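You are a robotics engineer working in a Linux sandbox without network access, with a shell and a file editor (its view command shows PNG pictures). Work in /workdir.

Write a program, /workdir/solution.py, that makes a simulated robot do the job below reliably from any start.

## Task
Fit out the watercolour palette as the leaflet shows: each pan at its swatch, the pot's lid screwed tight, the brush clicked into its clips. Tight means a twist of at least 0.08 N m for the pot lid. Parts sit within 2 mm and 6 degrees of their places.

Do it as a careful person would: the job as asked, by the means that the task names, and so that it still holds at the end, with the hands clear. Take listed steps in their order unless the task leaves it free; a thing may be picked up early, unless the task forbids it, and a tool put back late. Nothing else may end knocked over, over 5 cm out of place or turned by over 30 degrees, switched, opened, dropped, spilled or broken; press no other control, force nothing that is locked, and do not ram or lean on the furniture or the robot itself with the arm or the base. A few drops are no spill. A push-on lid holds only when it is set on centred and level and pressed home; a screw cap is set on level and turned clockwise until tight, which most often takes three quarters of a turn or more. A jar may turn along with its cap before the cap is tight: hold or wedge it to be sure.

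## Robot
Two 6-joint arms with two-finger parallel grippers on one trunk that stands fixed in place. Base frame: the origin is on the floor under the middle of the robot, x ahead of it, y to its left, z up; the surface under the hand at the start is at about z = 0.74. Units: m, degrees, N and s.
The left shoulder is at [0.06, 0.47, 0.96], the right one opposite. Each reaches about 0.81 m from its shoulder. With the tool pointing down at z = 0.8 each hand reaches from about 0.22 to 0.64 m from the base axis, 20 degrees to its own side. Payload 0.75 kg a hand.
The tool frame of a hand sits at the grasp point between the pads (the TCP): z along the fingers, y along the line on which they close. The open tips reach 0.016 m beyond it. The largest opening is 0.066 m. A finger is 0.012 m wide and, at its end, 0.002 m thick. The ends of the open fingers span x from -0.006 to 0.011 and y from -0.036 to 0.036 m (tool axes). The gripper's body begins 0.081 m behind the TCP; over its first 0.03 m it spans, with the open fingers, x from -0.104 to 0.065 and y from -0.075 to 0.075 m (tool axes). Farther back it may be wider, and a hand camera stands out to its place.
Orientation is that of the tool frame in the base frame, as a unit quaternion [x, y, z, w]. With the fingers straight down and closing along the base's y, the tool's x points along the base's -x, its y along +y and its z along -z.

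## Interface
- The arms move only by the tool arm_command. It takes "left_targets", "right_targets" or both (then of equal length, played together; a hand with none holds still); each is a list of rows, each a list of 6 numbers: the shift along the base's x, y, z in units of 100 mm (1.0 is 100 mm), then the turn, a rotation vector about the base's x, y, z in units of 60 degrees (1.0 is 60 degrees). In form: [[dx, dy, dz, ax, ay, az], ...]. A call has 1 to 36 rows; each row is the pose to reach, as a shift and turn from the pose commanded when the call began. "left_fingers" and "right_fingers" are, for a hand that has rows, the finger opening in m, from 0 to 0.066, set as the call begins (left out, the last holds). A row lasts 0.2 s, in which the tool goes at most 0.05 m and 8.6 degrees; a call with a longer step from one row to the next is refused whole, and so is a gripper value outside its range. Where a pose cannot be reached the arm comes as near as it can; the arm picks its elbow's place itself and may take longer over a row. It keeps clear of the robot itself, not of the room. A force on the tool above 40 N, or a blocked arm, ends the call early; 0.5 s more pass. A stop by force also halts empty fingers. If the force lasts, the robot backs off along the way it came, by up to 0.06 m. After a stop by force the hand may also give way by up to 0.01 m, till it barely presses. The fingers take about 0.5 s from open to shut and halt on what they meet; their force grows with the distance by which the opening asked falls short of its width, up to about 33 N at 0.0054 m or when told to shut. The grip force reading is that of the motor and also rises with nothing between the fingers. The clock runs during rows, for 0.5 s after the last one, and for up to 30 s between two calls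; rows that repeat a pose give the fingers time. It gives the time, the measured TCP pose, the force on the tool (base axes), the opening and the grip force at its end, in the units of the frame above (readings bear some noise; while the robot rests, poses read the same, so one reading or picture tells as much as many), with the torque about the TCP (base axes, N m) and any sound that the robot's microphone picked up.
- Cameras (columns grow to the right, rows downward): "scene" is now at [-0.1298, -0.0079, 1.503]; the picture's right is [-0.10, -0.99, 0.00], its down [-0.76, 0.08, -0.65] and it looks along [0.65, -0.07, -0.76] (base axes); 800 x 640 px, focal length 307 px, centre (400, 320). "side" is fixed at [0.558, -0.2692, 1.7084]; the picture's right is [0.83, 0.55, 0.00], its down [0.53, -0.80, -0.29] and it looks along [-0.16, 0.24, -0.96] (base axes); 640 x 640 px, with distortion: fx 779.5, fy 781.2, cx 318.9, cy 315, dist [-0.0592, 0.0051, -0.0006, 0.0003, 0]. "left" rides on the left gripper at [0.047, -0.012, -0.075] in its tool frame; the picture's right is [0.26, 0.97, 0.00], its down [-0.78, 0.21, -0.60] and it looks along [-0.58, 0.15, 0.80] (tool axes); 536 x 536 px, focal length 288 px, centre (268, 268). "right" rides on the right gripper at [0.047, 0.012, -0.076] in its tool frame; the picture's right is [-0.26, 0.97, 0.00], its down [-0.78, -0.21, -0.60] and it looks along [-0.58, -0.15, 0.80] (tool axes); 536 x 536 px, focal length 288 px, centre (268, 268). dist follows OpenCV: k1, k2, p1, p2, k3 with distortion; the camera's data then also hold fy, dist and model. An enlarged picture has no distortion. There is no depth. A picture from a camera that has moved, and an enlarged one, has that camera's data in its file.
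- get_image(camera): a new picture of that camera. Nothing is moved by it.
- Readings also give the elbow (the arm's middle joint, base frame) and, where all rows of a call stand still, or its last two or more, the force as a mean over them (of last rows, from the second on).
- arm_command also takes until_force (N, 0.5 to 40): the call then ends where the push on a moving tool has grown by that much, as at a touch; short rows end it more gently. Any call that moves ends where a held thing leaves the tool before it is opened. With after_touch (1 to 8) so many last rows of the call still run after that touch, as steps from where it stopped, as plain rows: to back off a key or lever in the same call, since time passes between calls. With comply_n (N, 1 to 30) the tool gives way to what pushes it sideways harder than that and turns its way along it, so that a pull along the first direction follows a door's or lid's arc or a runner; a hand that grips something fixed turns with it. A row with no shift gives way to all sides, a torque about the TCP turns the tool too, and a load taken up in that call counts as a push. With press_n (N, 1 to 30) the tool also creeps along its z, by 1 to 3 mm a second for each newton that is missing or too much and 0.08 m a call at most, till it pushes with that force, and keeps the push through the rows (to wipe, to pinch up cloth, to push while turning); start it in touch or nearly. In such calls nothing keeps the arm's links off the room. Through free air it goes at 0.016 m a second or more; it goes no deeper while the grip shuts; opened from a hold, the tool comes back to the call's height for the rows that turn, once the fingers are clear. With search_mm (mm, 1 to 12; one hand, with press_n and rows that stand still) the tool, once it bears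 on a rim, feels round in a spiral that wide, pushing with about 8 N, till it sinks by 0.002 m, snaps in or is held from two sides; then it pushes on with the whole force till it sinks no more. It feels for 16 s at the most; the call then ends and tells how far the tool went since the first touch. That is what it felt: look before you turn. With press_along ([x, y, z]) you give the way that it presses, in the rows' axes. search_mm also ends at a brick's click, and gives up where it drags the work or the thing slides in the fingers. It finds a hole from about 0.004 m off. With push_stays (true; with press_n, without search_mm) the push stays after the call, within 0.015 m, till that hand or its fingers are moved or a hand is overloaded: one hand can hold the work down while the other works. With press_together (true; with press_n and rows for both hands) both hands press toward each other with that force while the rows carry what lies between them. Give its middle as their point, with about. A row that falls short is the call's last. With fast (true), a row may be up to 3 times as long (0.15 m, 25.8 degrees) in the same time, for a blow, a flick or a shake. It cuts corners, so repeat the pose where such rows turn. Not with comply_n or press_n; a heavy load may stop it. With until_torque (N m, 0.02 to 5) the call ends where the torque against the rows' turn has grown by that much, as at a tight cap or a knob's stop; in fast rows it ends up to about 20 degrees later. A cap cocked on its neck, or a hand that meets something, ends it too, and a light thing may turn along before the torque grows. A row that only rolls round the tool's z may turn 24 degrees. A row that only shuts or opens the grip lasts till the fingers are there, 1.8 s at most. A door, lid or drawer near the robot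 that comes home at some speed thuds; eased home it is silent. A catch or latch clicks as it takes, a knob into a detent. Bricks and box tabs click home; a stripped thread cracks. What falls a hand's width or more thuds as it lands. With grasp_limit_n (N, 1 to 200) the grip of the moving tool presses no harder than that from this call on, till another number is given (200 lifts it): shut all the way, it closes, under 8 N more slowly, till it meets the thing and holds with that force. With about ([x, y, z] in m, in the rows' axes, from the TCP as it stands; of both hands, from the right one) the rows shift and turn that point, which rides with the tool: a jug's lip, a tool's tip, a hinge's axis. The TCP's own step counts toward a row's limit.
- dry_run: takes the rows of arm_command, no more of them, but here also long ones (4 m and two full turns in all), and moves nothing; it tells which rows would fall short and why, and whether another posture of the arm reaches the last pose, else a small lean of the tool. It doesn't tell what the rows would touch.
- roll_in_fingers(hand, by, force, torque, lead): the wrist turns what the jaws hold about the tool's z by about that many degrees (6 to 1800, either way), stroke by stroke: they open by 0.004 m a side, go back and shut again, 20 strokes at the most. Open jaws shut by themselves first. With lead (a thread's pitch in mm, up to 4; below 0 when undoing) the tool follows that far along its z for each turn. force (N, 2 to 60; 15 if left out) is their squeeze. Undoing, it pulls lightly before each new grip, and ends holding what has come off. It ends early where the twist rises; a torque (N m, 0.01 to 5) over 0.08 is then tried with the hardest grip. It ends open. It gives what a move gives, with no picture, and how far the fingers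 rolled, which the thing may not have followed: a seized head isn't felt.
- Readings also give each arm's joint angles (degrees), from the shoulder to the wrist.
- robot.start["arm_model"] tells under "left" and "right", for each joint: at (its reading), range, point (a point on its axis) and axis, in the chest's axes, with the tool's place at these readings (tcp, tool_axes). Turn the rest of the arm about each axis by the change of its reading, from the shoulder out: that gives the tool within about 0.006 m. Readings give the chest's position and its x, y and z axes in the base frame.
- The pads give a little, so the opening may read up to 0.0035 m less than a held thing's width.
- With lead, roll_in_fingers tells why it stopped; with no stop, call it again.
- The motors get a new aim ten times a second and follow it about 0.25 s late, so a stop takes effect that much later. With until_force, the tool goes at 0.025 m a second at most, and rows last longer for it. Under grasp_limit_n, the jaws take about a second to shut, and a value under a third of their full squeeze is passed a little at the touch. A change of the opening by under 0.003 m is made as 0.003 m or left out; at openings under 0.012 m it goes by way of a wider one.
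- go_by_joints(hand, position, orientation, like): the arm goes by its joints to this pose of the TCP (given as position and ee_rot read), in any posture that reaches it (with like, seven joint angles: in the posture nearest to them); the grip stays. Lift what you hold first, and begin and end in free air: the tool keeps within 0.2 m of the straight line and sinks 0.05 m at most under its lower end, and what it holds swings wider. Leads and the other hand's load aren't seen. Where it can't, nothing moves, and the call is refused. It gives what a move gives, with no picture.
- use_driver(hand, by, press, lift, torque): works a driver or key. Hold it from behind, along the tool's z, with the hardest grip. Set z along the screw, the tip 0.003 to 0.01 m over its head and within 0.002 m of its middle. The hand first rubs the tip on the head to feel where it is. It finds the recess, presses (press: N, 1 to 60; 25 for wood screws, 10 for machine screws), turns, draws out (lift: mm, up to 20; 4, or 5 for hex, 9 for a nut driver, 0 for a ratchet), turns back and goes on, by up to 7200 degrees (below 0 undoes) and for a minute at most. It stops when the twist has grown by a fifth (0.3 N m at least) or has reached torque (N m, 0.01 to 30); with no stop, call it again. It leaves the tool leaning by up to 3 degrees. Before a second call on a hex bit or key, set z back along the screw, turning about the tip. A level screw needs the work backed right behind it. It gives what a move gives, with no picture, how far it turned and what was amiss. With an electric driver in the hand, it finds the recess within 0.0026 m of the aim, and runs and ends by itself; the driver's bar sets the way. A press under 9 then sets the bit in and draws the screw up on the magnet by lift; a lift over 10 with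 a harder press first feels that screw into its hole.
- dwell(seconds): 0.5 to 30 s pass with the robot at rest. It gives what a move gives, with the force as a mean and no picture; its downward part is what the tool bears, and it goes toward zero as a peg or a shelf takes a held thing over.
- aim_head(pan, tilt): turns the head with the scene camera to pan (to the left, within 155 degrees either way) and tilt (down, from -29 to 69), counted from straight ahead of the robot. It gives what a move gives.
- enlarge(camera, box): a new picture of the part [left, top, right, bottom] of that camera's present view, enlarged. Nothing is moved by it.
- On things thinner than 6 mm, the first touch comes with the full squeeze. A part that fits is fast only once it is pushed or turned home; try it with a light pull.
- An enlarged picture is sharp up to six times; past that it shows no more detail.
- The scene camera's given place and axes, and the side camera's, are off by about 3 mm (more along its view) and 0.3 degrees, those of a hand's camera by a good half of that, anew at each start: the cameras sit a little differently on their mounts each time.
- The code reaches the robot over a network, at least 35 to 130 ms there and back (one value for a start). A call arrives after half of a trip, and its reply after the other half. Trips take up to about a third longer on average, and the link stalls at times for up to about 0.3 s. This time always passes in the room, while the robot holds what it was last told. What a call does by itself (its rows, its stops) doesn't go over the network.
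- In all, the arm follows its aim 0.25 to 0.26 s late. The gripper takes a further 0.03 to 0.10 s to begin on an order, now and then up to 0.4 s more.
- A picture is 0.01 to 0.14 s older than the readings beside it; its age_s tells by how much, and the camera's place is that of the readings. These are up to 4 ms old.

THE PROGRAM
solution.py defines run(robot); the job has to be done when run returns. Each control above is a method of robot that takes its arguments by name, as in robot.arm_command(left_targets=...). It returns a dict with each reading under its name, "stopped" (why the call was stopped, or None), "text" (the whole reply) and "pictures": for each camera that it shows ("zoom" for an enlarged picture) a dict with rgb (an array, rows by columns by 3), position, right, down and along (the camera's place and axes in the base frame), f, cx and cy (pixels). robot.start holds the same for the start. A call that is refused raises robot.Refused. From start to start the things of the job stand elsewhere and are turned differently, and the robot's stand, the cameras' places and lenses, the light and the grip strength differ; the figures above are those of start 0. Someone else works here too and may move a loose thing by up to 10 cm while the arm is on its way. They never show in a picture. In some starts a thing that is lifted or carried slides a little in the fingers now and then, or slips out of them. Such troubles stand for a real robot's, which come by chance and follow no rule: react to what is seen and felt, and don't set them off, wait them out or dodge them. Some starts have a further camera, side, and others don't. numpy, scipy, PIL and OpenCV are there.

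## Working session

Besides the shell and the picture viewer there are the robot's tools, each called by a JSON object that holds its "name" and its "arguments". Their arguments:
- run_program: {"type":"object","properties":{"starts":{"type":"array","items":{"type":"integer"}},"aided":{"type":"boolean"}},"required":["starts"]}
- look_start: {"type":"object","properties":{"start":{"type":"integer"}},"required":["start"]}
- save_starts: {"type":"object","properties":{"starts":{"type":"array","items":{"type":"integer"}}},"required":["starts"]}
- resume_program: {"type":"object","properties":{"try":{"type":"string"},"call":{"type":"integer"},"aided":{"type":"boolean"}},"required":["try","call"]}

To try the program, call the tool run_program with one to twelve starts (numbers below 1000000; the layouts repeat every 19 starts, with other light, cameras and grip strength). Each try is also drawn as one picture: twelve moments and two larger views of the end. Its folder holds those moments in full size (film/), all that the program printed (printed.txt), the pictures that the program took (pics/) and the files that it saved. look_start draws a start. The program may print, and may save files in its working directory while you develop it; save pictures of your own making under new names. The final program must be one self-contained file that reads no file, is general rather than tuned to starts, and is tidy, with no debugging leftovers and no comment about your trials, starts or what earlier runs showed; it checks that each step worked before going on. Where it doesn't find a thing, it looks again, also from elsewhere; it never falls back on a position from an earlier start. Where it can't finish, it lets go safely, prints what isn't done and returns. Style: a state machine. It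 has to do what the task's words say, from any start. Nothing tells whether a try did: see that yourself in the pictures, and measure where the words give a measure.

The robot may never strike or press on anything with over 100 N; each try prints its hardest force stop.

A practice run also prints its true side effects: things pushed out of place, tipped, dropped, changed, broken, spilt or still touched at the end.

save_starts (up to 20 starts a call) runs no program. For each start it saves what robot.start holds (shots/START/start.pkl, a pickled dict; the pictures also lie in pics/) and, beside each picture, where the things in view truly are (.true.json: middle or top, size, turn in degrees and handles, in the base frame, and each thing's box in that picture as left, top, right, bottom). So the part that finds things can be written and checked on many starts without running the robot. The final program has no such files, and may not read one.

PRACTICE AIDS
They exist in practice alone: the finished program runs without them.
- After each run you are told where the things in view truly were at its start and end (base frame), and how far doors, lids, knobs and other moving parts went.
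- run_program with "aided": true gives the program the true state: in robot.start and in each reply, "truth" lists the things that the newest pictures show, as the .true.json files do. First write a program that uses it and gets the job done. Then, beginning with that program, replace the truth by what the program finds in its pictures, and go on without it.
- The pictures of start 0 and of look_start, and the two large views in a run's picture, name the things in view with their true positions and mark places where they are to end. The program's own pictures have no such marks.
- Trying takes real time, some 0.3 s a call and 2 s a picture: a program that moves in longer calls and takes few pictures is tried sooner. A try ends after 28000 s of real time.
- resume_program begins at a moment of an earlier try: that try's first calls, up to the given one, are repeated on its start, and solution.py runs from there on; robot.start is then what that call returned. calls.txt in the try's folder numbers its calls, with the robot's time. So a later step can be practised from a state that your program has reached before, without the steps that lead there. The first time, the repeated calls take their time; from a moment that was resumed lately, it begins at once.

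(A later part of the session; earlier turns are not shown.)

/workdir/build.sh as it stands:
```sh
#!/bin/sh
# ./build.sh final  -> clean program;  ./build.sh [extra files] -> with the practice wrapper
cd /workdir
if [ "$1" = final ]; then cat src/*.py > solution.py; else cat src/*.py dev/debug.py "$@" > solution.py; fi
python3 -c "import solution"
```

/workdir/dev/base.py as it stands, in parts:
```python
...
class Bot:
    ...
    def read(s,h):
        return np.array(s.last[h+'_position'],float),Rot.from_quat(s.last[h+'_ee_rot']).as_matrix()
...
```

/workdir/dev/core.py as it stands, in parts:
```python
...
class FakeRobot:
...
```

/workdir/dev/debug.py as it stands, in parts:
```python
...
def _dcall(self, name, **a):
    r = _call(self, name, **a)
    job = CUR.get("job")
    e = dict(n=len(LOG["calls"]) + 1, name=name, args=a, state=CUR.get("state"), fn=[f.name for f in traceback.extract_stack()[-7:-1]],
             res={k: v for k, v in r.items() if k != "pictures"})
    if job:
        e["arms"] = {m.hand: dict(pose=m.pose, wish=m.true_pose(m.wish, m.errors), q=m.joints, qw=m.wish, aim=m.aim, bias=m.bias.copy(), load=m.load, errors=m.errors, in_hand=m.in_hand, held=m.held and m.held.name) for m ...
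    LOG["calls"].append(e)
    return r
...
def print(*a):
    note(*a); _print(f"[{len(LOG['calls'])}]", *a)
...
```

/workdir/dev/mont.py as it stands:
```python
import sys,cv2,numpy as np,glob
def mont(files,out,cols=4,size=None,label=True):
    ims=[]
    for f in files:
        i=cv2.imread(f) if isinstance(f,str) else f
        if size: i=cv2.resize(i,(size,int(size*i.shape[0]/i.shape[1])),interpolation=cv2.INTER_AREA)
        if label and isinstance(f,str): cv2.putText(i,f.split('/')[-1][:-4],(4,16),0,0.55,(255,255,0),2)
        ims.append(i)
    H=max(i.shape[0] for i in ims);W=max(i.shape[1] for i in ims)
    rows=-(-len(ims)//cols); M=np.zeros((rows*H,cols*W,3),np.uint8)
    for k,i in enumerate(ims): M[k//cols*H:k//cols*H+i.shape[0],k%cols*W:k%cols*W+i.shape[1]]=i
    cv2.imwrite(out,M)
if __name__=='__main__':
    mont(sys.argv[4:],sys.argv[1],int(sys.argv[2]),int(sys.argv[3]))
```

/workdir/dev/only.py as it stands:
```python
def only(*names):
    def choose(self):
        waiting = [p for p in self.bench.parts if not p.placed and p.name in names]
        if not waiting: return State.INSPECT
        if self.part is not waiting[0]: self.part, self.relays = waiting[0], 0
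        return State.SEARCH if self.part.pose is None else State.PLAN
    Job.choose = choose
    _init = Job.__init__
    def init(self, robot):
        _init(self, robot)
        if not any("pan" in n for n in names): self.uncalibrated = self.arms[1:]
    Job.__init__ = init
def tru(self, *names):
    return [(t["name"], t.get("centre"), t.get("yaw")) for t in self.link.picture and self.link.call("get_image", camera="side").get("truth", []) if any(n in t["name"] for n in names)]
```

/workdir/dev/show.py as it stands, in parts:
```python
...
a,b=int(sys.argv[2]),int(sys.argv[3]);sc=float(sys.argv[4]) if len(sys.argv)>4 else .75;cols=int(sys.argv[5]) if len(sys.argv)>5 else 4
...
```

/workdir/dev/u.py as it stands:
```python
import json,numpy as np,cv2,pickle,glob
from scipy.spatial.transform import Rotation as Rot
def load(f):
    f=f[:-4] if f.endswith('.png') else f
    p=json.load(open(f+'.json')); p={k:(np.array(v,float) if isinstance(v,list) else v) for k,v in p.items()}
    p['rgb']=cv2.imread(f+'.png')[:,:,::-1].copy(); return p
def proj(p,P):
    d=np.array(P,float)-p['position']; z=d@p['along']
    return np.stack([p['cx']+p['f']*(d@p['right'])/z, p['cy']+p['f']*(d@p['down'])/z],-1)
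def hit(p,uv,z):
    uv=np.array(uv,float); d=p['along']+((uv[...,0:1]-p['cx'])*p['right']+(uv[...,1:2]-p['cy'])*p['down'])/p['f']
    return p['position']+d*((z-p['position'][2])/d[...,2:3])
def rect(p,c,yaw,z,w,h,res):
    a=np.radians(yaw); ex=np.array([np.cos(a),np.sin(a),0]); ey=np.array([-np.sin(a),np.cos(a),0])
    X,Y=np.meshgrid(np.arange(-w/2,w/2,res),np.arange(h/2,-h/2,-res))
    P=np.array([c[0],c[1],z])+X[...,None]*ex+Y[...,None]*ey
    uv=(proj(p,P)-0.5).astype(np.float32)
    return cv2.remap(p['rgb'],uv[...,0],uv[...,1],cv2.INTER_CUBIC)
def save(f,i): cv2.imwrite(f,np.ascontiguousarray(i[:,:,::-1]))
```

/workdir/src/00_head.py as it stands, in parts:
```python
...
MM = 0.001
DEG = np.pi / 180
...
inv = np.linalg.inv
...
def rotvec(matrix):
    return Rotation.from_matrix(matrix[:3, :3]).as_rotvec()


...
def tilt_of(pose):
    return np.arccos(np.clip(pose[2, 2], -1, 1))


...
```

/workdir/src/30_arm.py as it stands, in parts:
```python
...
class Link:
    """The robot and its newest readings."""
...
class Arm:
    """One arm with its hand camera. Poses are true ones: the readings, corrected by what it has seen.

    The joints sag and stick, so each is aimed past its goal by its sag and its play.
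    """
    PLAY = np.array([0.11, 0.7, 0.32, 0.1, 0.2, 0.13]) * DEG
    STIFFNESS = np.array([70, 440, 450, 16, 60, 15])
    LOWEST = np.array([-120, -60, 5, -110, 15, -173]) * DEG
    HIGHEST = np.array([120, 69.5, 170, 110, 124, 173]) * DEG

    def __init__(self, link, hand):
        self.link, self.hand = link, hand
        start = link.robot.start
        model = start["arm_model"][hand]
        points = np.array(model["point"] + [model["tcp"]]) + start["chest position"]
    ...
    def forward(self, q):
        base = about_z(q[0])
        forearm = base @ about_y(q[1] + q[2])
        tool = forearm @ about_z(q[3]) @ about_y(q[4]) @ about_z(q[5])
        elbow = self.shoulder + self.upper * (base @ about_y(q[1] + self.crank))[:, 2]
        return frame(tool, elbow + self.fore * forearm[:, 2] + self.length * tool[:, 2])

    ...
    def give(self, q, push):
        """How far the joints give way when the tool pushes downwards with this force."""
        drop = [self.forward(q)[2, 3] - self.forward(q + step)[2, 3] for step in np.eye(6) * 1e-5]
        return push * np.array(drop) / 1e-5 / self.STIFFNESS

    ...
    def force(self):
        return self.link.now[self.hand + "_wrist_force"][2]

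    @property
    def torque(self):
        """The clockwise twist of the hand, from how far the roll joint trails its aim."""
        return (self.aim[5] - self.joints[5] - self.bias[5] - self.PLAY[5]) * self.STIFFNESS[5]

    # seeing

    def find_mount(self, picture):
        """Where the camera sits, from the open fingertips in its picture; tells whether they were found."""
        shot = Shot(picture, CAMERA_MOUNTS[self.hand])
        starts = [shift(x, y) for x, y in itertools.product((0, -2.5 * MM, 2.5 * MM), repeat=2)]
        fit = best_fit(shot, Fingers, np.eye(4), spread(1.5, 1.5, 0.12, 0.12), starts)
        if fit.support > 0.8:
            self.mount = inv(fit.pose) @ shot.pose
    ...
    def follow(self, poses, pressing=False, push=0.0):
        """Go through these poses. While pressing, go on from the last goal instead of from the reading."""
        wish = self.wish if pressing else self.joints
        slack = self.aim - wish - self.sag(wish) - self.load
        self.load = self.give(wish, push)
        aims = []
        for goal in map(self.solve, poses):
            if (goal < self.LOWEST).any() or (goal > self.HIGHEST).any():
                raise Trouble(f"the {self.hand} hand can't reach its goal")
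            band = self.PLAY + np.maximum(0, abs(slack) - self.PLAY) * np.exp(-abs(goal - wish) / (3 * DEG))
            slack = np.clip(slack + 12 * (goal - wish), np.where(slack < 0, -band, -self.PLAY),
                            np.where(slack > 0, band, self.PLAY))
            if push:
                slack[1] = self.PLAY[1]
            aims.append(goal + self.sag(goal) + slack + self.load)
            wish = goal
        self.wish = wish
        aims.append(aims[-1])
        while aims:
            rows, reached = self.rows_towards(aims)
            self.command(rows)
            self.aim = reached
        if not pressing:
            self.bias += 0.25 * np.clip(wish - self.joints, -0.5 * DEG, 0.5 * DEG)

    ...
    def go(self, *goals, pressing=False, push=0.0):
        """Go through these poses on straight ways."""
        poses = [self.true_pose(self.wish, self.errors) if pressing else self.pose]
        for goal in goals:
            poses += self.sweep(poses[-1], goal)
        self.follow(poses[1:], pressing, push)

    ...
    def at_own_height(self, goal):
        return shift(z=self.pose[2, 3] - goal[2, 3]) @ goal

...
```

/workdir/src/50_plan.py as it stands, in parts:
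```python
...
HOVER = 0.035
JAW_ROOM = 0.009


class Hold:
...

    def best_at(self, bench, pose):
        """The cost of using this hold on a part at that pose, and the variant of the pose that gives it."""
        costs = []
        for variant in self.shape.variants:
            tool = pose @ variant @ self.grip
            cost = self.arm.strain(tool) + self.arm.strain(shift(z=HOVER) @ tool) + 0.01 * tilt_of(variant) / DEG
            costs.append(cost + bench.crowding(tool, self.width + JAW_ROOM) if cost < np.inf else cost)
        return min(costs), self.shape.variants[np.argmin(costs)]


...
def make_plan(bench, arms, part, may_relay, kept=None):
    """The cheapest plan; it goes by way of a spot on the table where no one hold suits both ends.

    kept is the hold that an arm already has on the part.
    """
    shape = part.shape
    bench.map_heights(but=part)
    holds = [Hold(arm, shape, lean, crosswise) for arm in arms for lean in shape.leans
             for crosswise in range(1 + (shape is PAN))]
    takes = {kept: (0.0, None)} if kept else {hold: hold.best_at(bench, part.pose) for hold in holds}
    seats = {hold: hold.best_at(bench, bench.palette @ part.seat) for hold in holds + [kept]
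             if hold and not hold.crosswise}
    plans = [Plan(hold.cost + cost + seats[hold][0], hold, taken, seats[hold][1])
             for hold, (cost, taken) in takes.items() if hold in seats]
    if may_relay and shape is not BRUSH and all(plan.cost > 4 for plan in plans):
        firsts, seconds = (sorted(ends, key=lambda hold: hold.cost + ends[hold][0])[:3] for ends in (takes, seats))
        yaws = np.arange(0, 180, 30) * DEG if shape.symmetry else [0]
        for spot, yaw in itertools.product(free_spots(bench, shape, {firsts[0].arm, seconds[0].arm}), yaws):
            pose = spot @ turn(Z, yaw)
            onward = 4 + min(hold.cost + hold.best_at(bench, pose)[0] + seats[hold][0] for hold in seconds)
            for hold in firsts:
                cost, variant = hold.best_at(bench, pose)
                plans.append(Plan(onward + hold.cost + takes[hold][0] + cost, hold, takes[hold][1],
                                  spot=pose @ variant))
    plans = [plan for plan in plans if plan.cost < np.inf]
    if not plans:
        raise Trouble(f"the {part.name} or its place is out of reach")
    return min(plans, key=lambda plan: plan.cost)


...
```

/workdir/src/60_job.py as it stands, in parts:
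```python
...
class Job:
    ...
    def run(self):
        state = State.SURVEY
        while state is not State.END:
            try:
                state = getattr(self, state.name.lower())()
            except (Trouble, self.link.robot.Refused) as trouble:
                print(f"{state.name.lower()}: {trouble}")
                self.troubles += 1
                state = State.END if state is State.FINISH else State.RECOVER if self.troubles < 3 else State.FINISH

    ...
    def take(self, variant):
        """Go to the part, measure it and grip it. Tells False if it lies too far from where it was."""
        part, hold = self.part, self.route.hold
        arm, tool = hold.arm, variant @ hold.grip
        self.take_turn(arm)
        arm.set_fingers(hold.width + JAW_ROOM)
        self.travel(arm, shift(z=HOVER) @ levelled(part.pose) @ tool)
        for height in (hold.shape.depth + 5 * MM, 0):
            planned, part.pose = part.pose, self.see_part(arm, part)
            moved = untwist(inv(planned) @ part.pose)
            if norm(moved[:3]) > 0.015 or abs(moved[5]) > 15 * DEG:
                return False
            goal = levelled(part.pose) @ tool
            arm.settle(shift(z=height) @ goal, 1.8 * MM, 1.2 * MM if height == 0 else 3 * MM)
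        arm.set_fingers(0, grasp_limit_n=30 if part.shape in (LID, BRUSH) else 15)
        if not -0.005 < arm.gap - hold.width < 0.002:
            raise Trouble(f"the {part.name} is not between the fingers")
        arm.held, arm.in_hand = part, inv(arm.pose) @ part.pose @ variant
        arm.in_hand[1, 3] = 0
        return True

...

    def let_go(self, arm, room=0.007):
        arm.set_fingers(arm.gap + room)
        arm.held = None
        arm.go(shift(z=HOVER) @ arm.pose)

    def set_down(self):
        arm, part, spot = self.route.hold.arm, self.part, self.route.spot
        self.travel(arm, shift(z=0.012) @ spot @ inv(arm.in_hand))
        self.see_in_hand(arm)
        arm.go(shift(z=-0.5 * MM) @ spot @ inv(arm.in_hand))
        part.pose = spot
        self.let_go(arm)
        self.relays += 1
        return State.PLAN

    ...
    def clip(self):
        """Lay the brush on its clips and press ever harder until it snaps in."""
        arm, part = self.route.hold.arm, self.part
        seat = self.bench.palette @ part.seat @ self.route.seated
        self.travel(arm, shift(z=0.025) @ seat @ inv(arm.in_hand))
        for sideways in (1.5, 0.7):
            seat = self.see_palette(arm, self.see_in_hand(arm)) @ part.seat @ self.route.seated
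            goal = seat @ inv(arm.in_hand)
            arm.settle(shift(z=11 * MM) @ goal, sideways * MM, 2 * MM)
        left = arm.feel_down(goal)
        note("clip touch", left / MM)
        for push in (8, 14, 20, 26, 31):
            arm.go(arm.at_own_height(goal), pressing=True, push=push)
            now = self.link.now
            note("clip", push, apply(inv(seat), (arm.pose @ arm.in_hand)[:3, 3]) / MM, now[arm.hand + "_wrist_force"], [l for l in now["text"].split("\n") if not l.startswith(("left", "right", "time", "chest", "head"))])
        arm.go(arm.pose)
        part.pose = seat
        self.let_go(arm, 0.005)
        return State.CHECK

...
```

```bash
cd /workdir && tail -n +6 runs/017_start0/notes.txt | cut -c1-200; tail -n +6 runs/017_start2/notes.txt | cut -c1-200
```

```text
[47] plan lid right lean 0 x0 cost 0.1 [ 314.68 -332.77  753.52] 
[57] neck 1.0 0.16455696202531644 [-0.14 -0.24 -0.1   1.18 -1.13  0.  ]
[69] entry 0 0 7.961800108625683
[79] entry 0 0 7.468154560696161
[88] entry 1.2 0.0 8.995723504025998
[98] entry 0.37082039324993693 1.141267819554184 3.4217920301454763
[99] turn 40 [-0.95  1.64  3.08] 0.09 [-0.5, 0.2, 18.5] [-0.27, 0.12, 0.11] 
[100] turn 80 [-0.22  0.9   2.6 ] 0.22 [-1.0, -1.4, 18.6] [-0.18, 0.06, 0.12] 
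[101] turn 120 [-0.47  0.15  2.32] 0.16 [0.3, 0.6, 18.3] [-0.23, 0.34, 0.01] 
[102] turn 160 [-1.28 -0.5   2.09] -0.01 [-1.4, -0.6, 19.7] [-0.14, 0.32, 0.01] 
[103] turn 200 [-1.49 -0.59  1.81] 0.08 [-4.5, -5.6, 13.9] [0.14, -0.01, 0.03] 
[104] turn 240 [-1.39 -0.32  1.65] 0.01 [-5.9, -5.2, 14.1] [0.07, -0.04, 0.02] 
[105] turn 280 [-2.12 -0.06  1.06] 0.03 [-5.3, -5.4, 14.4] [0.02, -0.13, 0.07] 
[106] turn 320 [-2.06  0.51  0.8 ] 0.10 [-5.8, -4.8, 13.9] [0.09, -0.15, 0.06] 
[119] turn 40 [-1.02  1.21  1.  ] 0.16 [1.5, 2.8, 15.1] [-0.14, 0.22, 0.02] 
[120] turn 80 [-0.76  0.99  0.69] 0.16 [-1.4, -1.7, 14.3] [0.02, 0.14, 0.02] 
[121] turn 120 [-0.75  0.56  0.44] 0.17 [-4.3, -3.3, 13.4] [0.09, 0.04, 0.0] 
[122] turn 160 [-1.06  0.03 -0.01] 0.18 [-3.7, -2.7, 11.0] [0.09, 0.04, -0.02] 
[123] turn 200 [-1.66 -0.22 -0.23] 0.15 [0.2, 0.3, 16.9] [-0.22, 0.22, 0.09] 
[127] check lid 1.0 [-1.06  0.1   0.13] 0.06453320619337304 True
[127] plan brush right lean 0 x0 cost 0.1 [ 243.02 -187.2   753.14] 
[147] clip touch 3.0700261802873996
[148] clip 8 [-1.5   0.7   2.93] [2.1, 5.8, 7.1] []
[149] clip 14 [-1.4   0.69  2.93] [1.4, 2.5, 10.8] []
[150] clip 20 [-1.4   0.67  2.92] [2.5, 4.2, 13.4] []
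[151] clip 26 [-1.3   0.67  2.92] [7.5, 10.7, 15.4] []
[152] clip 31 [-1.17  0.53  2.82] [5.8, 8.8, 18.0] []
[156] check brush 0.9642857142857143 [-1.63 -3.54 17.56] 11.263087909224643 False
[156] check: the brush does not sit in its place
[165] survey missing []
[165] plan brush right lean 0 x0 cost 0.1 [326.86 -23.64 765.2 ] 
[168] pick: the brush is not where it was
[177] survey missing []
[177] plan brush right lean 0 x0 cost 0.1 [326.86 -23.65 765.18] 
[180] pick: the brush is not where it was
[48] plan lid right lean 0 x0 cost 0.0 [ 339.66 -320.18  752.98] 
[58] neck 1.0 0.1794871794871795 [-0.21  0.65  0.52 -4.86 -1.14 -0.  ]
[66] entry 0 0 8.842614662114
[75] entry 0 0 3.917638753131447
[76] turn 40 [0.27 0.32 3.29] 0.04 [-6.1, -5.2, 13.6] [0.24, -0.22, 0.11] 
[77] turn 80 [0.46 0.47 2.81] 0.07 [3.4, 2.4, 15.2] [-0.16, 0.07, 0.09] 
[78] turn 120 [0.31 0.13 2.43] 0.11 [2.8, 2.6, 18.1] [-0.22, 0.18, 0.05] 
[79] turn 160 [ 0.1  -0.09  2.14] 0.03 [-0.7, -0.4, 16.0] [0.07, 0.01, -0.02] 
[80] turn 200 [-0.34 -0.12  1.72] 0.04 [0.6, -0.4, 16.6] [-0.06, -0.17, 0.09] 
[81] turn 240 [-0.61 -0.49  1.31] -0.02 [-1.6, -1.9, 11.9] [0.2, -0.24, 0.05] 
[82] turn 280 [-0.92 -0.19  1.11] 0.07 [-2.5, -1.3, 10.6] [0.14, -0.23, 0.02] 
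[83] turn 320 [-0.65  0.01  0.8 ] -0.03 [0.5, -1.0, 10.9] [0.0, -0.12, 0.0] 
[96] turn 40 [0.28 0.37 0.67] 0.17 [2.3, 2.2, 17.2] [-0.21, 0.23, 0.04] 
[97] turn 80 [0.39 0.13 0.36] 0.17 [-4.2, -4.4, 14.7] [0.07, -0.1, 0.01] 
[98] turn 120 [0.19 0.02 0.15] 0.07 [-5.4, -5.0, 14.0] [0.09, -0.23, 0.06] 
[99] turn 160 [-0.06 -0.21 -0.14] 0.22 [-2.0, -1.9, 13.4] [-0.21, -0.02, 0.06] 
[100] turn 200 [-0.67  0.05 -0.43] 0.13 [1.1, 0.9, 14.8] [-0.34, 0.18, 0.06] 
[101] turn 240 [-0.69  0.57 -0.81] 0.30 [3.4, 2.5, 16.2] [-0.18, 0.07, 0.23] 
[102] turn 280 [-0.7   0.78 -1.61] 0.14 [-2.0, -0.4, 12.7] [0.17, -0.29, 0.18] 
[103] turn 320 [-1.12  0.58 -2.11] 0.22 [0.0, -0.3, 13.7] [0.13, -0.23, 0.1] 
[116] turn 40 [-0.04 -0.2  -0.79] 0.29 [3.6, 2.2, 16.4] [-0.06, 0.25, 0.09] 
[117] turn 80 [ 0.    0.82 -0.78] 0.28 [0.1, -1.0, 12.8] [-0.09, 0.13, 0.07] 
[118] turn 120 [ 0.59  1.03 -0.69] 0.20 [-2.9, -2.7, 11.7] [0.11, -0.14, 0.13] 
[119] turn 160 [-0.48  0.08 -0.68] 0.24 [-2.8, -2.1, 12.7] [0.16, -0.18, 0.12] 
[120] turn 200 [-0.43  0.8  -0.86] 0.37 [1.7, 1.1, 15.7] [-0.33, 0.13, 0.19] 
[124] check lid 0.9459459459459459 [-0.99  0.22  0.03] 0.37452218915829183 True
[124] plan brush right lean 0 x0 cost 0.1 [ 264.64 -144.7   752.55] 
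[146] clip touch 1.9368398808610188
[147] clip 8 [-0.98  1.05  1.78] [5.7, 8.3, 8.9] []
[148] clip 14 [-0.82  0.9   1.81] [4.5, 4.3, 9.4] []
[149] clip 20 [-0.65  0.7   1.64] [3.3, 3.0, 12.1] []
[150] clip 26 [-0.58  0.71  1.64] [3.7, 2.2, 17.4] []
[151] clip 31 [-0.52  0.69  1.54] [8.6, 7.5, 21.0] []
[155] check brush 0.9318181818181818 [-0.49  0.95  1.34] 10.533533126113793 False
[155] check: the brush does not sit in its place
[164] survey missing []
[164] plan brush right lean 0 x0 cost 0.1 [373.87 -40.49 766.47] 
[167] pick: the brush is not where it was
[176] survey missing []
[176] plan brush right lean 0 x0 cost 0.1 [373.87 -40.49 766.47] 
[179] pick: the brush is not where it was
```

```bash
cd /workdir && sed -i 's/q=m.joints, qw=m.wish,/q=m.joints, qw=m.wish, aim=m.aim, bias=m.bias.copy(), load=m.load,/' dev/debug.py && cat > dev/t20.py <<'E'
from core import *
r=glob.glob(f'/workdir/runs/{sys.argv[1]}*')[0];L=pickle.load(open(r+'/log.pkl','rb'))
arm=Arm(Link(FakeRobot(0)),'right')
def jac(q): return np.stack([np.r_[(arm.forward(q+d)[:3,3]-arm.forward(q)[:3,3]),rotvec(arm.forward(q+d)@inv(arm.forward(q)))]/1e-5 for d in np.eye(6)*1e-5],1)
for e,push in zip(L['calls'][int(sys.argv[2])-1:int(sys.argv[3])],(0,8,14,20,26,31)):
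    q=e['arms']['right']['q'];R=e['res'];w=np.r_[R['right_wrist_force'],R['right_ft_torque']]
    print(e['n'],'tau',-jac(q).T@w,'load',arm.give(q,push)/DEG,'q',q/DEG,R['right_joint angles'],w)
E
python3 dev/t20.py 017_start0 147 152; python3 dev/t20.py 017_start2 146 151; python3 dev/show.py 017_start0 128 170 0.75 4
```

```text
147 tau [ 0.14  3.87  0.97  0.09 -0.54 -0.04] load [0. 0. 0. 0. 0. 0.] q [ 59.09  38.33  91.37  -7.14  41.71 -22.35] [59.1, 38.4, 0.0, 91.3, -7.2, 41.8, -22.4] [-1.8  -3.1   9.4  -0.11  0.   -0.06]
148 tau [-0.68  4.47  4.02  0.11  1.22  0.04] load [0.   0.51 0.27 0.32 0.22 0.  ] q [ 58.86  38.34  91.3   -6.31  41.81 -23.25] [58.9, 38.4, 0.0, 91.3, -6.4, 41.8, -23.2] [ 2.1   5.8   7.1  -0.25 -0.05  0.  ]
149 tau [-0.19  6.17  4.22  0.28  1.16  0.09] load [0.   0.9  0.47 0.56 0.39 0.  ] q [ 58.86  38.33  91.32  -6.31  41.79 -23.26] [58.9, 38.4, 0.0, 91.3, -6.4, 41.8, -23.3] [ 1.4   2.5  10.8   0.19 -0.24  0.1 ]
150 tau [-0.16  7.73  5.58  0.31  1.53  0.07] load [0.   1.29 0.67 0.78 0.56 0.  ] q [ 58.81  38.32  91.36  -6.14  41.74 -23.42] [58.8, 38.4, 0.0, 91.3, -6.2, 41.8, -23.4] [ 2.5   4.2  13.4   0.1  -0.18  0.07]
151 tau [0.27 9.86 8.86 0.43 2.77 0.  ] load [0.   1.67 0.86 1.02 0.72 0.  ] q [ 58.8   38.3   91.38  -6.14  41.72 -23.42] [58.8, 38.4, 0.0, 91.3, -6.2, 41.8, -23.4] [ 7.5  10.7  15.4  -0.22  0.07 -0.02]
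152 tau [-0.02 10.99  8.89  0.44  2.7   0.07] load [0.   1.99 1.03 1.17 0.86 0.  ] q [ 58.75  38.33  91.34  -5.93  41.82 -23.47] [58.8, 38.4, 0.0, 91.3, -6.1, 41.8, -23.4] [ 5.8   8.8  18.    0.05 -0.12  0.07]
146 tau [-0.43  6.85  3.7   0.09  0.18 -0.13] load [0. 0. 0. 0. 0. 0.] q [ 54.78  44.32  80.68 -11.5   49.98 -27.55] [54.8, 44.3, 0.0, 80.7, -11.6, 50.0, -27.5] [-0.2   1.6  13.3  -0.21  0.16 -0.17]
147 tau [-0.28  6.36  5.86  0.4   1.89 -0.05] load [0.   0.54 0.27 0.73 0.12 0.  ] q [ 54.84  44.27  80.82 -11.7   49.82 -27.51] [54.8, 44.3, 0.0, 80.7, -11.6, 50.0, -27.6] [ 5.7   8.3   8.9  -0.22  0.06 -0.09]
148 tau [0.41 6.23 4.92 0.65 1.48 0.01] load [0.   0.94 0.47 1.22 0.21 0.  ] q [ 54.69  44.24  80.82 -11.21  49.84 -27.88] [54.7, 44.3, 0.0, 80.8, -11.2, 49.9, -28.0] [ 4.5   4.3   9.4   0.05 -0.23  0.02]
149 tau [0.31 7.19 4.89 0.66 1.1  0.06] load [0.   1.35 0.67 1.64 0.3  0.  ] q [ 54.5   44.28  80.72 -10.53  49.98 -28.34] [54.5, 44.3, 0.0, 80.8, -10.7, 50.0, -28.3] [ 3.3   3.   12.1  -0.03 -0.18  0.06]
150 tau [ 0.62 10.01  6.32  0.89  1.28  0.14] load [0.   1.75 0.88 2.1  0.4  0.  ] q [ 54.45  44.2   80.88 -10.43  49.75 -28.35] [54.4, 44.2, 0.0, 80.9, -10.4, 49.8, -28.4] [ 3.7   2.2  17.4   0.15 -0.22  0.17]
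151 tau [ 0.95 12.77  9.42  1.27  2.23  0.17] load [0.   2.09 1.05 2.44 0.5  0.  ] q [ 54.37  44.11  81.07 -10.21  49.48 -28.29] [54.3, 44.2, 0.0, 80.9, -10.2, 49.7, -28.4] [ 8.6   7.5  21.   -0.34 -0.03  0.11]
```

View /workdir/v/a.png

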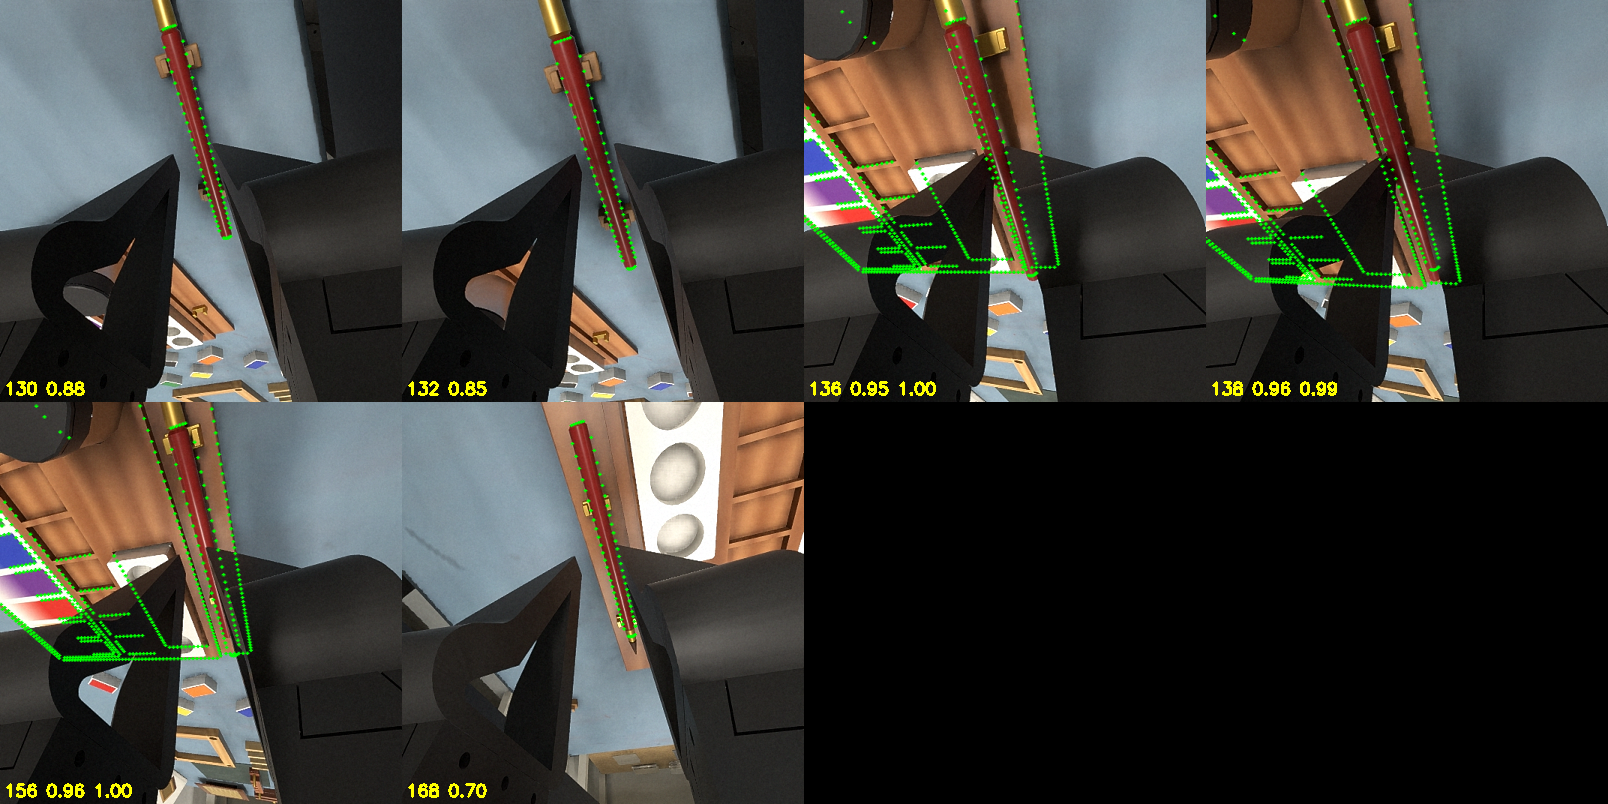

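```bash
cd /workdir && python3 - <<'E'
p='src/30_arm.py';s=open(p).read()
s=s.replace("np.array([70, 440, 450, 16, 60, 15])","np.array([70, 250, 370, 30, 80, 15])")
s=s.replace('''                slack[1] = self.PLAY[1]
''','''                slack = self.PLAY * [0, 1, 0, 0, 0, 0]
''')
a=s.index('        """The clockwise twist');b=s.index('    # seeing')
s=s[:a]+'''        return self.link.now[self.hand + "_ft_torque"][2]

'''+s[b:]
open(p,'w').write(s)
p='src/50_plan.py';s=open(p).read()
s=s.replace("JAW_ROOM = 0.009\n","TAKING_ROOM, LEAVING_ROOM = 0.009, 0.006\n")
s=s.replace("def best_at(self, bench, pose):","def best_at(self, bench, pose, room=TAKING_ROOM):").replace("self.width + JAW_ROOM","self.width + room")
s=s.replace("+ 0.01 * tilt_of(variant) / DEG","+ tilt_of(variant) / (15 * DEG)")
s=s.replace('''hold.best_at(bench, bench.palette @ part.seat) for hold in holds + [kept]
             if hold''','''hold.best_at(bench, bench.palette @ part.seat, LEAVING_ROOM)
             for hold in holds + [kept] if hold''')
open(p,'w').write(s)
p='src/60_job.py';s=open(p).read()
s=s.replace("JAW_ROOM","TAKING_ROOM").replace("def let_go(self, arm, room=0.007):","def let_go(self, arm):").replace("arm.gap + room","arm.gap + LEAVING_ROOM + MM").replace("self.let_go(arm, 0.005)","self.let_go(arm)")
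s=s.replace('''        for push in (8, 14, 20, 26, 31):
            arm.go(arm.at_own_height(goal), pressing=True, push=push)
''','''        goal = arm.pose
        for push in (8, 13, 18, 23, 27, 30, 33):
            arm.go(arm.at_own_height(goal), pressing=True, push=push)
''')
s=s.replace("self.troubles < 3","self.troubles < 1")
open(p,'w').write(s)
E
echo 'only("brush")' > dev/x5.py; ./build.sh dev/only.py dev/x5.py
```

```text
(no output)
```

{"name": "run_program", "arguments": {"starts": [0,2,5], "aided": true}}

```text
start 0: the program ran to its end; ended at 48 s after 26 calls; force stops 0; side effects: none; picture: runs/018_start0/film.png
truly, at the start (base frame, m): watercolour palette middle [0.425, -0.052, 0.748], turned -90.0 degrees; paint pan middle [0.427, 0.194, 0.747], turned -132.0 degrees; paint pan middle [0.382, 0.134, 0.747], turned -66.0 degrees; paint pan middle [0.515, 0.13, 0.747], turned 42.0 degrees; paint pan middle [0.24, 0.167, 0.747], turned -173.0 degrees; paint pan middle [0.324, 0.186, 0.747], turned 129.0 degrees; paint pan middle [0.503, 0.217, 0.747], turned -152.0 degrees; paint pan middle [0.281, 0.253, 0.747], turned -100.0 degrees; paint pan middle [0.452, 0.117, 0.747], turned 52.0 degrees; mixing dish middle [0.52, -0.226, 0.748], turned 1.0 degrees; water pot middle [0.397, -0.234, 0.759], turned -22.0 degrees; pot lid middle [0.31, -0.332, 0.746], turned 164.0 degrees; travel brush middle [0.239, -0.191, 0.752], turned -101.0 degrees; brush rest middle [0.24, -0.187, 0.746], turned -101.0 degrees; mould rib middle [0.282, 0.355, 0.747], turned -90.0 degrees; mould rib middle [0.282, 0.4, 0.747], turned -90.0 degrees
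truly, at the end (base frame, m): watercolour palette middle [0.425, -0.052, 0.748], turned -90.0 degrees; paint pan middle [0.427, 0.194, 0.747], turned -132.0 degrees; paint pan middle [0.382, 0.134, 0.747], turned -66.0 degrees; paint pan middle [0.515, 0.13, 0.747], turned 42.0 degrees; paint pan middle [0.24, 0.167, 0.747], turned -173.0 degrees; paint pan middle [0.324, 0.186, 0.747], turned 129.0 degrees; paint pan middle [0.503, 0.217, 0.747], turned -152.0 degrees; paint pan middle [0.281, 0.253, 0.747], turned -100.0 degrees; paint pan middle [0.452, 0.117, 0.747], turned 52.0 degrees; mixing dish middle [0.52, -0.226, 0.748], turned 1.0 degrees; water pot middle [0.397, -0.234, 0.759], turned -22.0 degrees; pot lid middle [0.31, -0.332, 0.746], turned 164.0 degrees; travel brush middle [0.33, -0.055, 0.756], turned -90.0 degrees; mould rib middle [0.282, 0.445, 0.747], turned -90.0 degrees; mould rib middle [0.282, 0.4, 0.747], turned -90.0 degrees; mould rib middle [0.282, 0.49, 0.747], turned -90.0 degrees
[23] clip: the palette is not where it was

start 2: the program ran to its end; ended at 48 s after 25 calls; force stops 0; side effects: none; picture: runs/018_start2/film.png
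truly, at the start (base frame, m): watercolour palette middle [0.481, -0.067, 0.748], turned -91.0 degrees; paint pan middle [0.415, 0.199, 0.747], turned 132.0 degrees; paint pan middle [0.241, 0.087, 0.747], turned 2.0 degrees; paint pan middle [0.578, 0.167, 0.747], turned -164.0 degrees; paint pan middle [0.296, 0.136, 0.747], turned -78.0 degrees; paint pan middle [0.35, 0.28, 0.747], turned 170.0 degrees; paint pan middle [0.482, 0.237, 0.747], turned -26.0 degrees; paint pan middle [0.301, 0.23, 0.747], turned 86.0 degrees; paint pan middle [0.473, 0.144, 0.747], turned 116.0 degrees; mixing dish middle [0.549, -0.346, 0.748], turned 15.0 degrees; water pot middle [0.437, -0.245, 0.759], turned -172.0 degrees; pot lid middle [0.343, -0.316, 0.746], turned 96.0 degrees; travel brush middle [0.268, -0.143, 0.752], turned -77.0 degrees; brush rest middle [0.268, -0.139, 0.746], turned -77.0 degrees; mould rib middle [0.282, 0.355, 0.747], turned -90.0 degrees; mould rib middle [0.282, 0.4, 0.747], turned -90.0 degrees
truly, at the end (base frame, m): watercolour palette middle [0.481, -0.067, 0.748], turned -91.0 degrees; paint pan middle [0.415, 0.199, 0.747], turned 132.0 degrees; paint pan middle [0.241, 0.087, 0.747], turned 2.0 degrees; paint pan middle [0.578, 0.167, 0.747], turned -164.0 degrees; paint pan middle [0.296, 0.136, 0.747], turned -78.0 degrees; paint pan middle [0.35, 0.28, 0.747], turned 170.0 degrees; paint pan middle [0.482, 0.237, 0.747], turned -26.0 degrees; paint pan middle [0.301, 0.23, 0.747], turned 86.0 degrees; paint pan middle [0.473, 0.144, 0.747], turned 116.0 degrees; mixing dish middle [0.549, -0.346, 0.748], turned 15.0 degrees; water pot middle [0.437, -0.245, 0.759], turned -172.0 degrees; pot lid middle [0.343, -0.316, 0.746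], turned 96.0 degrees; travel brush middle [0.384, -0.068, 0.756], turned -92.0 degrees; mould rib middle [0.282, 0.4, 0.747], turned -90.0 degrees; mould rib middle [0.282, 0.445, 0.747], turned -90.0 degrees; mould rib middle [0.282, 0.355, 0.747], turned -90.0 degrees
[22] clip: the palette is not where it was

start 5: the program ran to its end; ended at 38 s after 14 calls; force stops 0; side effects: none; picture: runs/018_start5/film.png
truly, at the start (base frame, m): watercolour palette middle [0.44, -0.095, 0.748], turned -100.0 degrees; paint pan middle [0.431, 0.214, 0.747], turned -78.0 degrees; paint pan middle [0.485, 0.126, 0.747], turned 88.0 degrees; paint pan middle [0.595, 0.203, 0.747], turned 88.0 degrees; paint pan middle [0.264, 0.019, 0.747], turned -144.0 degrees; paint pan middle [0.278, 0.08, 0.747], turned -116.0 degrees; paint pan middle [0.585, 0.101, 0.747], turned -146.0 degrees; paint pan middle [0.332, 0.146, 0.747], turned -113.0 degrees; paint pan middle [0.468, 0.076, 0.747], turned -81.0 degrees; mixing dish middle [0.563, -0.328, 0.748], turned -119.0 degrees; water pot middle [0.384, -0.296, 0.759], turned -77.0 degrees; pot lid middle [0.281, -0.359, 0.746], turned 13.0 degrees; travel brush middle [0.252, -0.177, 0.752], turned -115.0 degrees; brush rest middle [0.254, -0.174, 0.746], turned -115.0 degrees; mould rib middle [0.282, 0.355, 0.747], turned -90.0 degrees; mould rib middle [0.282, 0.4, 0.747], turned -90.0 degrees
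truly, at the end (base frame, m): watercolour palette middle [0.44, -0.095, 0.748], turned -100.0 degrees; paint pan middle [0.431, 0.214, 0.747], turned -78.0 degrees; paint pan middle [0.485, 0.126, 0.747], turned 88.0 degrees; paint pan middle [0.595, 0.203, 0.747], turned 88.0 degrees; paint pan middle [0.264, 0.019, 0.747], turned -144.0 degrees; paint pan middle [0.278, 0.08, 0.747], turned -116.0 degrees; paint pan middle [0.585, 0.101, 0.747], turned -146.0 degrees; paint pan middle [0.332, 0.146, 0.747], turned -113.0 degrees; paint pan middle [0.468, 0.076, 0.747], turned -81.0 degrees; mixing dish middle [0.563, -0.328, 0.748], turned -119.0 degrees; water pot middle [0.384, -0.296, 0.759], turned -77.0 degrees; pot lid middle [0.281, -0.359, 0.746], turned 13.0 degrees; travel brush middle [0.252, -0.177, 0.752], turned -115.0 degrees; mould rib middle [0.282, 0.445, 0.747], turned -90.0 degrees; mould rib middle [0.282, 0.4, 0.747], turned -90.0 degrees; mould rib middle [0.282, 0.49, 0.747], turned -90.0 degrees
[13] pick: the brush is not where it was
```

```bash
cd /workdir && for r in runs/018*; do cat $r/notes.txt | cut -c1-220; done
```

```text
[6] survey missing []
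[10] plan brush right lean 0 x0 cost 0.0 [ 243.13 -187.1   753.08] 
[23] clip: the palette is not where it was
[6] survey missing []
[10] plan brush right lean 0 x0 cost 0.0 [ 264.58 -144.76  752.55] 
[22] clip: the palette is not where it was
[6] survey missing []
[10] plan brush right lean 10 x0 cost 0.7 [ 244.94 -171.28  751.73] 
[13] pick: the brush is not where it was
```

```bash
cd /workdir && python3 dev/show.py 018_start0 -c 11 24; python3 dev/show.py 018_start5 -c 11 14; python3 dev/show.py 018_start0 18 30 0.9 4; cp v/a.png v/b.png;  python3 dev/show.py 018_start5 11 30 0.9 4; python3 -c "
import cv2,numpy as np
cv2.imwrite('v/a.png',np.hstack([cv2.imread('v/b.png'),cv2.imread('v/a.png')]))"
```

```text
11 pick take/set_fingers r 1 [ 427.84 -103.37  923.03] off [-0.4 -1.4 -1.2] 0.6d F [ 4.  5. -1.] gap 0.0183 
12 pick travel/go r 13 [ 243.66 -187.31  802.17] off [ 0.6 -0.   2.1] 0.3d F [ 3.  7. -3.] gap 0.0183 
13 pic r Brush 0.96/0.89 d[-2.05 -1.27 -1.15 -0.02  0.48  0.33]
14 pick settle/go r 2 [ 240.23 -185.95  771.79] off [-2.  -0.9 -1.1] 0.2d F [0. 0. 2.] gap 0.0183 
15 pick settle/go r 2 [ 241.53 -186.29  771.57] off [-0.7 -1.3 -1.4] 0.4d F [-2. -3. -2.] gap 0.0183 
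16 pic r Brush 0.79/1.00 d[-0.29 -0.45  0.73  0.   -0.3  -0.05]
17 pick settle/go r 2 [ 242.15 -184.42  764.27] off [ 0.3  0.2 -0.4] 0.2d F [-3. -5.  4.] gap 0.0183 
18 pick take/set_fingers r 1 [ 242.25 -184.12  764.07] off [ 0.4  0.6 -0.6] 0.2d F [-3. -4.  3.] gap 0.0073 
19 clip travel/go r 11 [333.83 -52.8  790.29] off [ 1.6 -1.1  0.4] 0.3d F [-6. -7.  2.] gap 0.0073 
20 pic r Brush 1.00/0.34 d[ 1.54 -0.3   2.86 -0.   -2.06 -0.22] Palette 0.98/0.07 d[-1.47 -0.76  0.36 -0.09  0.23  0.18]
21 clip settle/go r 2 [332.43 -47.13 774.92] off [0.7 2.2 1.5] 0.3d F [1. 2. 3.] gap 0.0073 
22 clip settle/go r 2 [332.43 -48.29 773.77] off [0.7 1.  0.3] 0.2d F [ 2.  2. -0.] gap 0.0073 
23 pic r Brush 1.00/0.35 d[ 0.25  0.12 -2.82 -0.01  1.99  0.47] Palette 1.00/0.04 d[-0.22 -0.48  0.58 -0.36 -0.3  -0.15]
24 finish let_go/set_fingers r 1 [332.43 -48.49 773.67] off [0.7 0.8 0.2] 0.2d F [1. 3. 2.] gap 0.0145 
11 pick take/set_fingers r 1 [ 429.92 -144.95  923.06] off [ 0.4  0.1 -0.3] 0.5d F [-5. -5. -1.] gap 0.018 
12 pick travel/go r 13 [ 246.8  -169.84  799.01] off [ 1.  -0.4  0.3] 0.4d F [2. 1. 2.] gap 0.018 
13 pic r Brush 0.65/1.00 d[ 2.05  1.61 -0.56 -0.02  0.18 -0.35]
14 finish travel/go r 16 [ 278.06 -423.42  957.67] off [-1.9 -0.3 -2.3] 0.3d F [ 1.  0. -4.] gap 0.018 
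```

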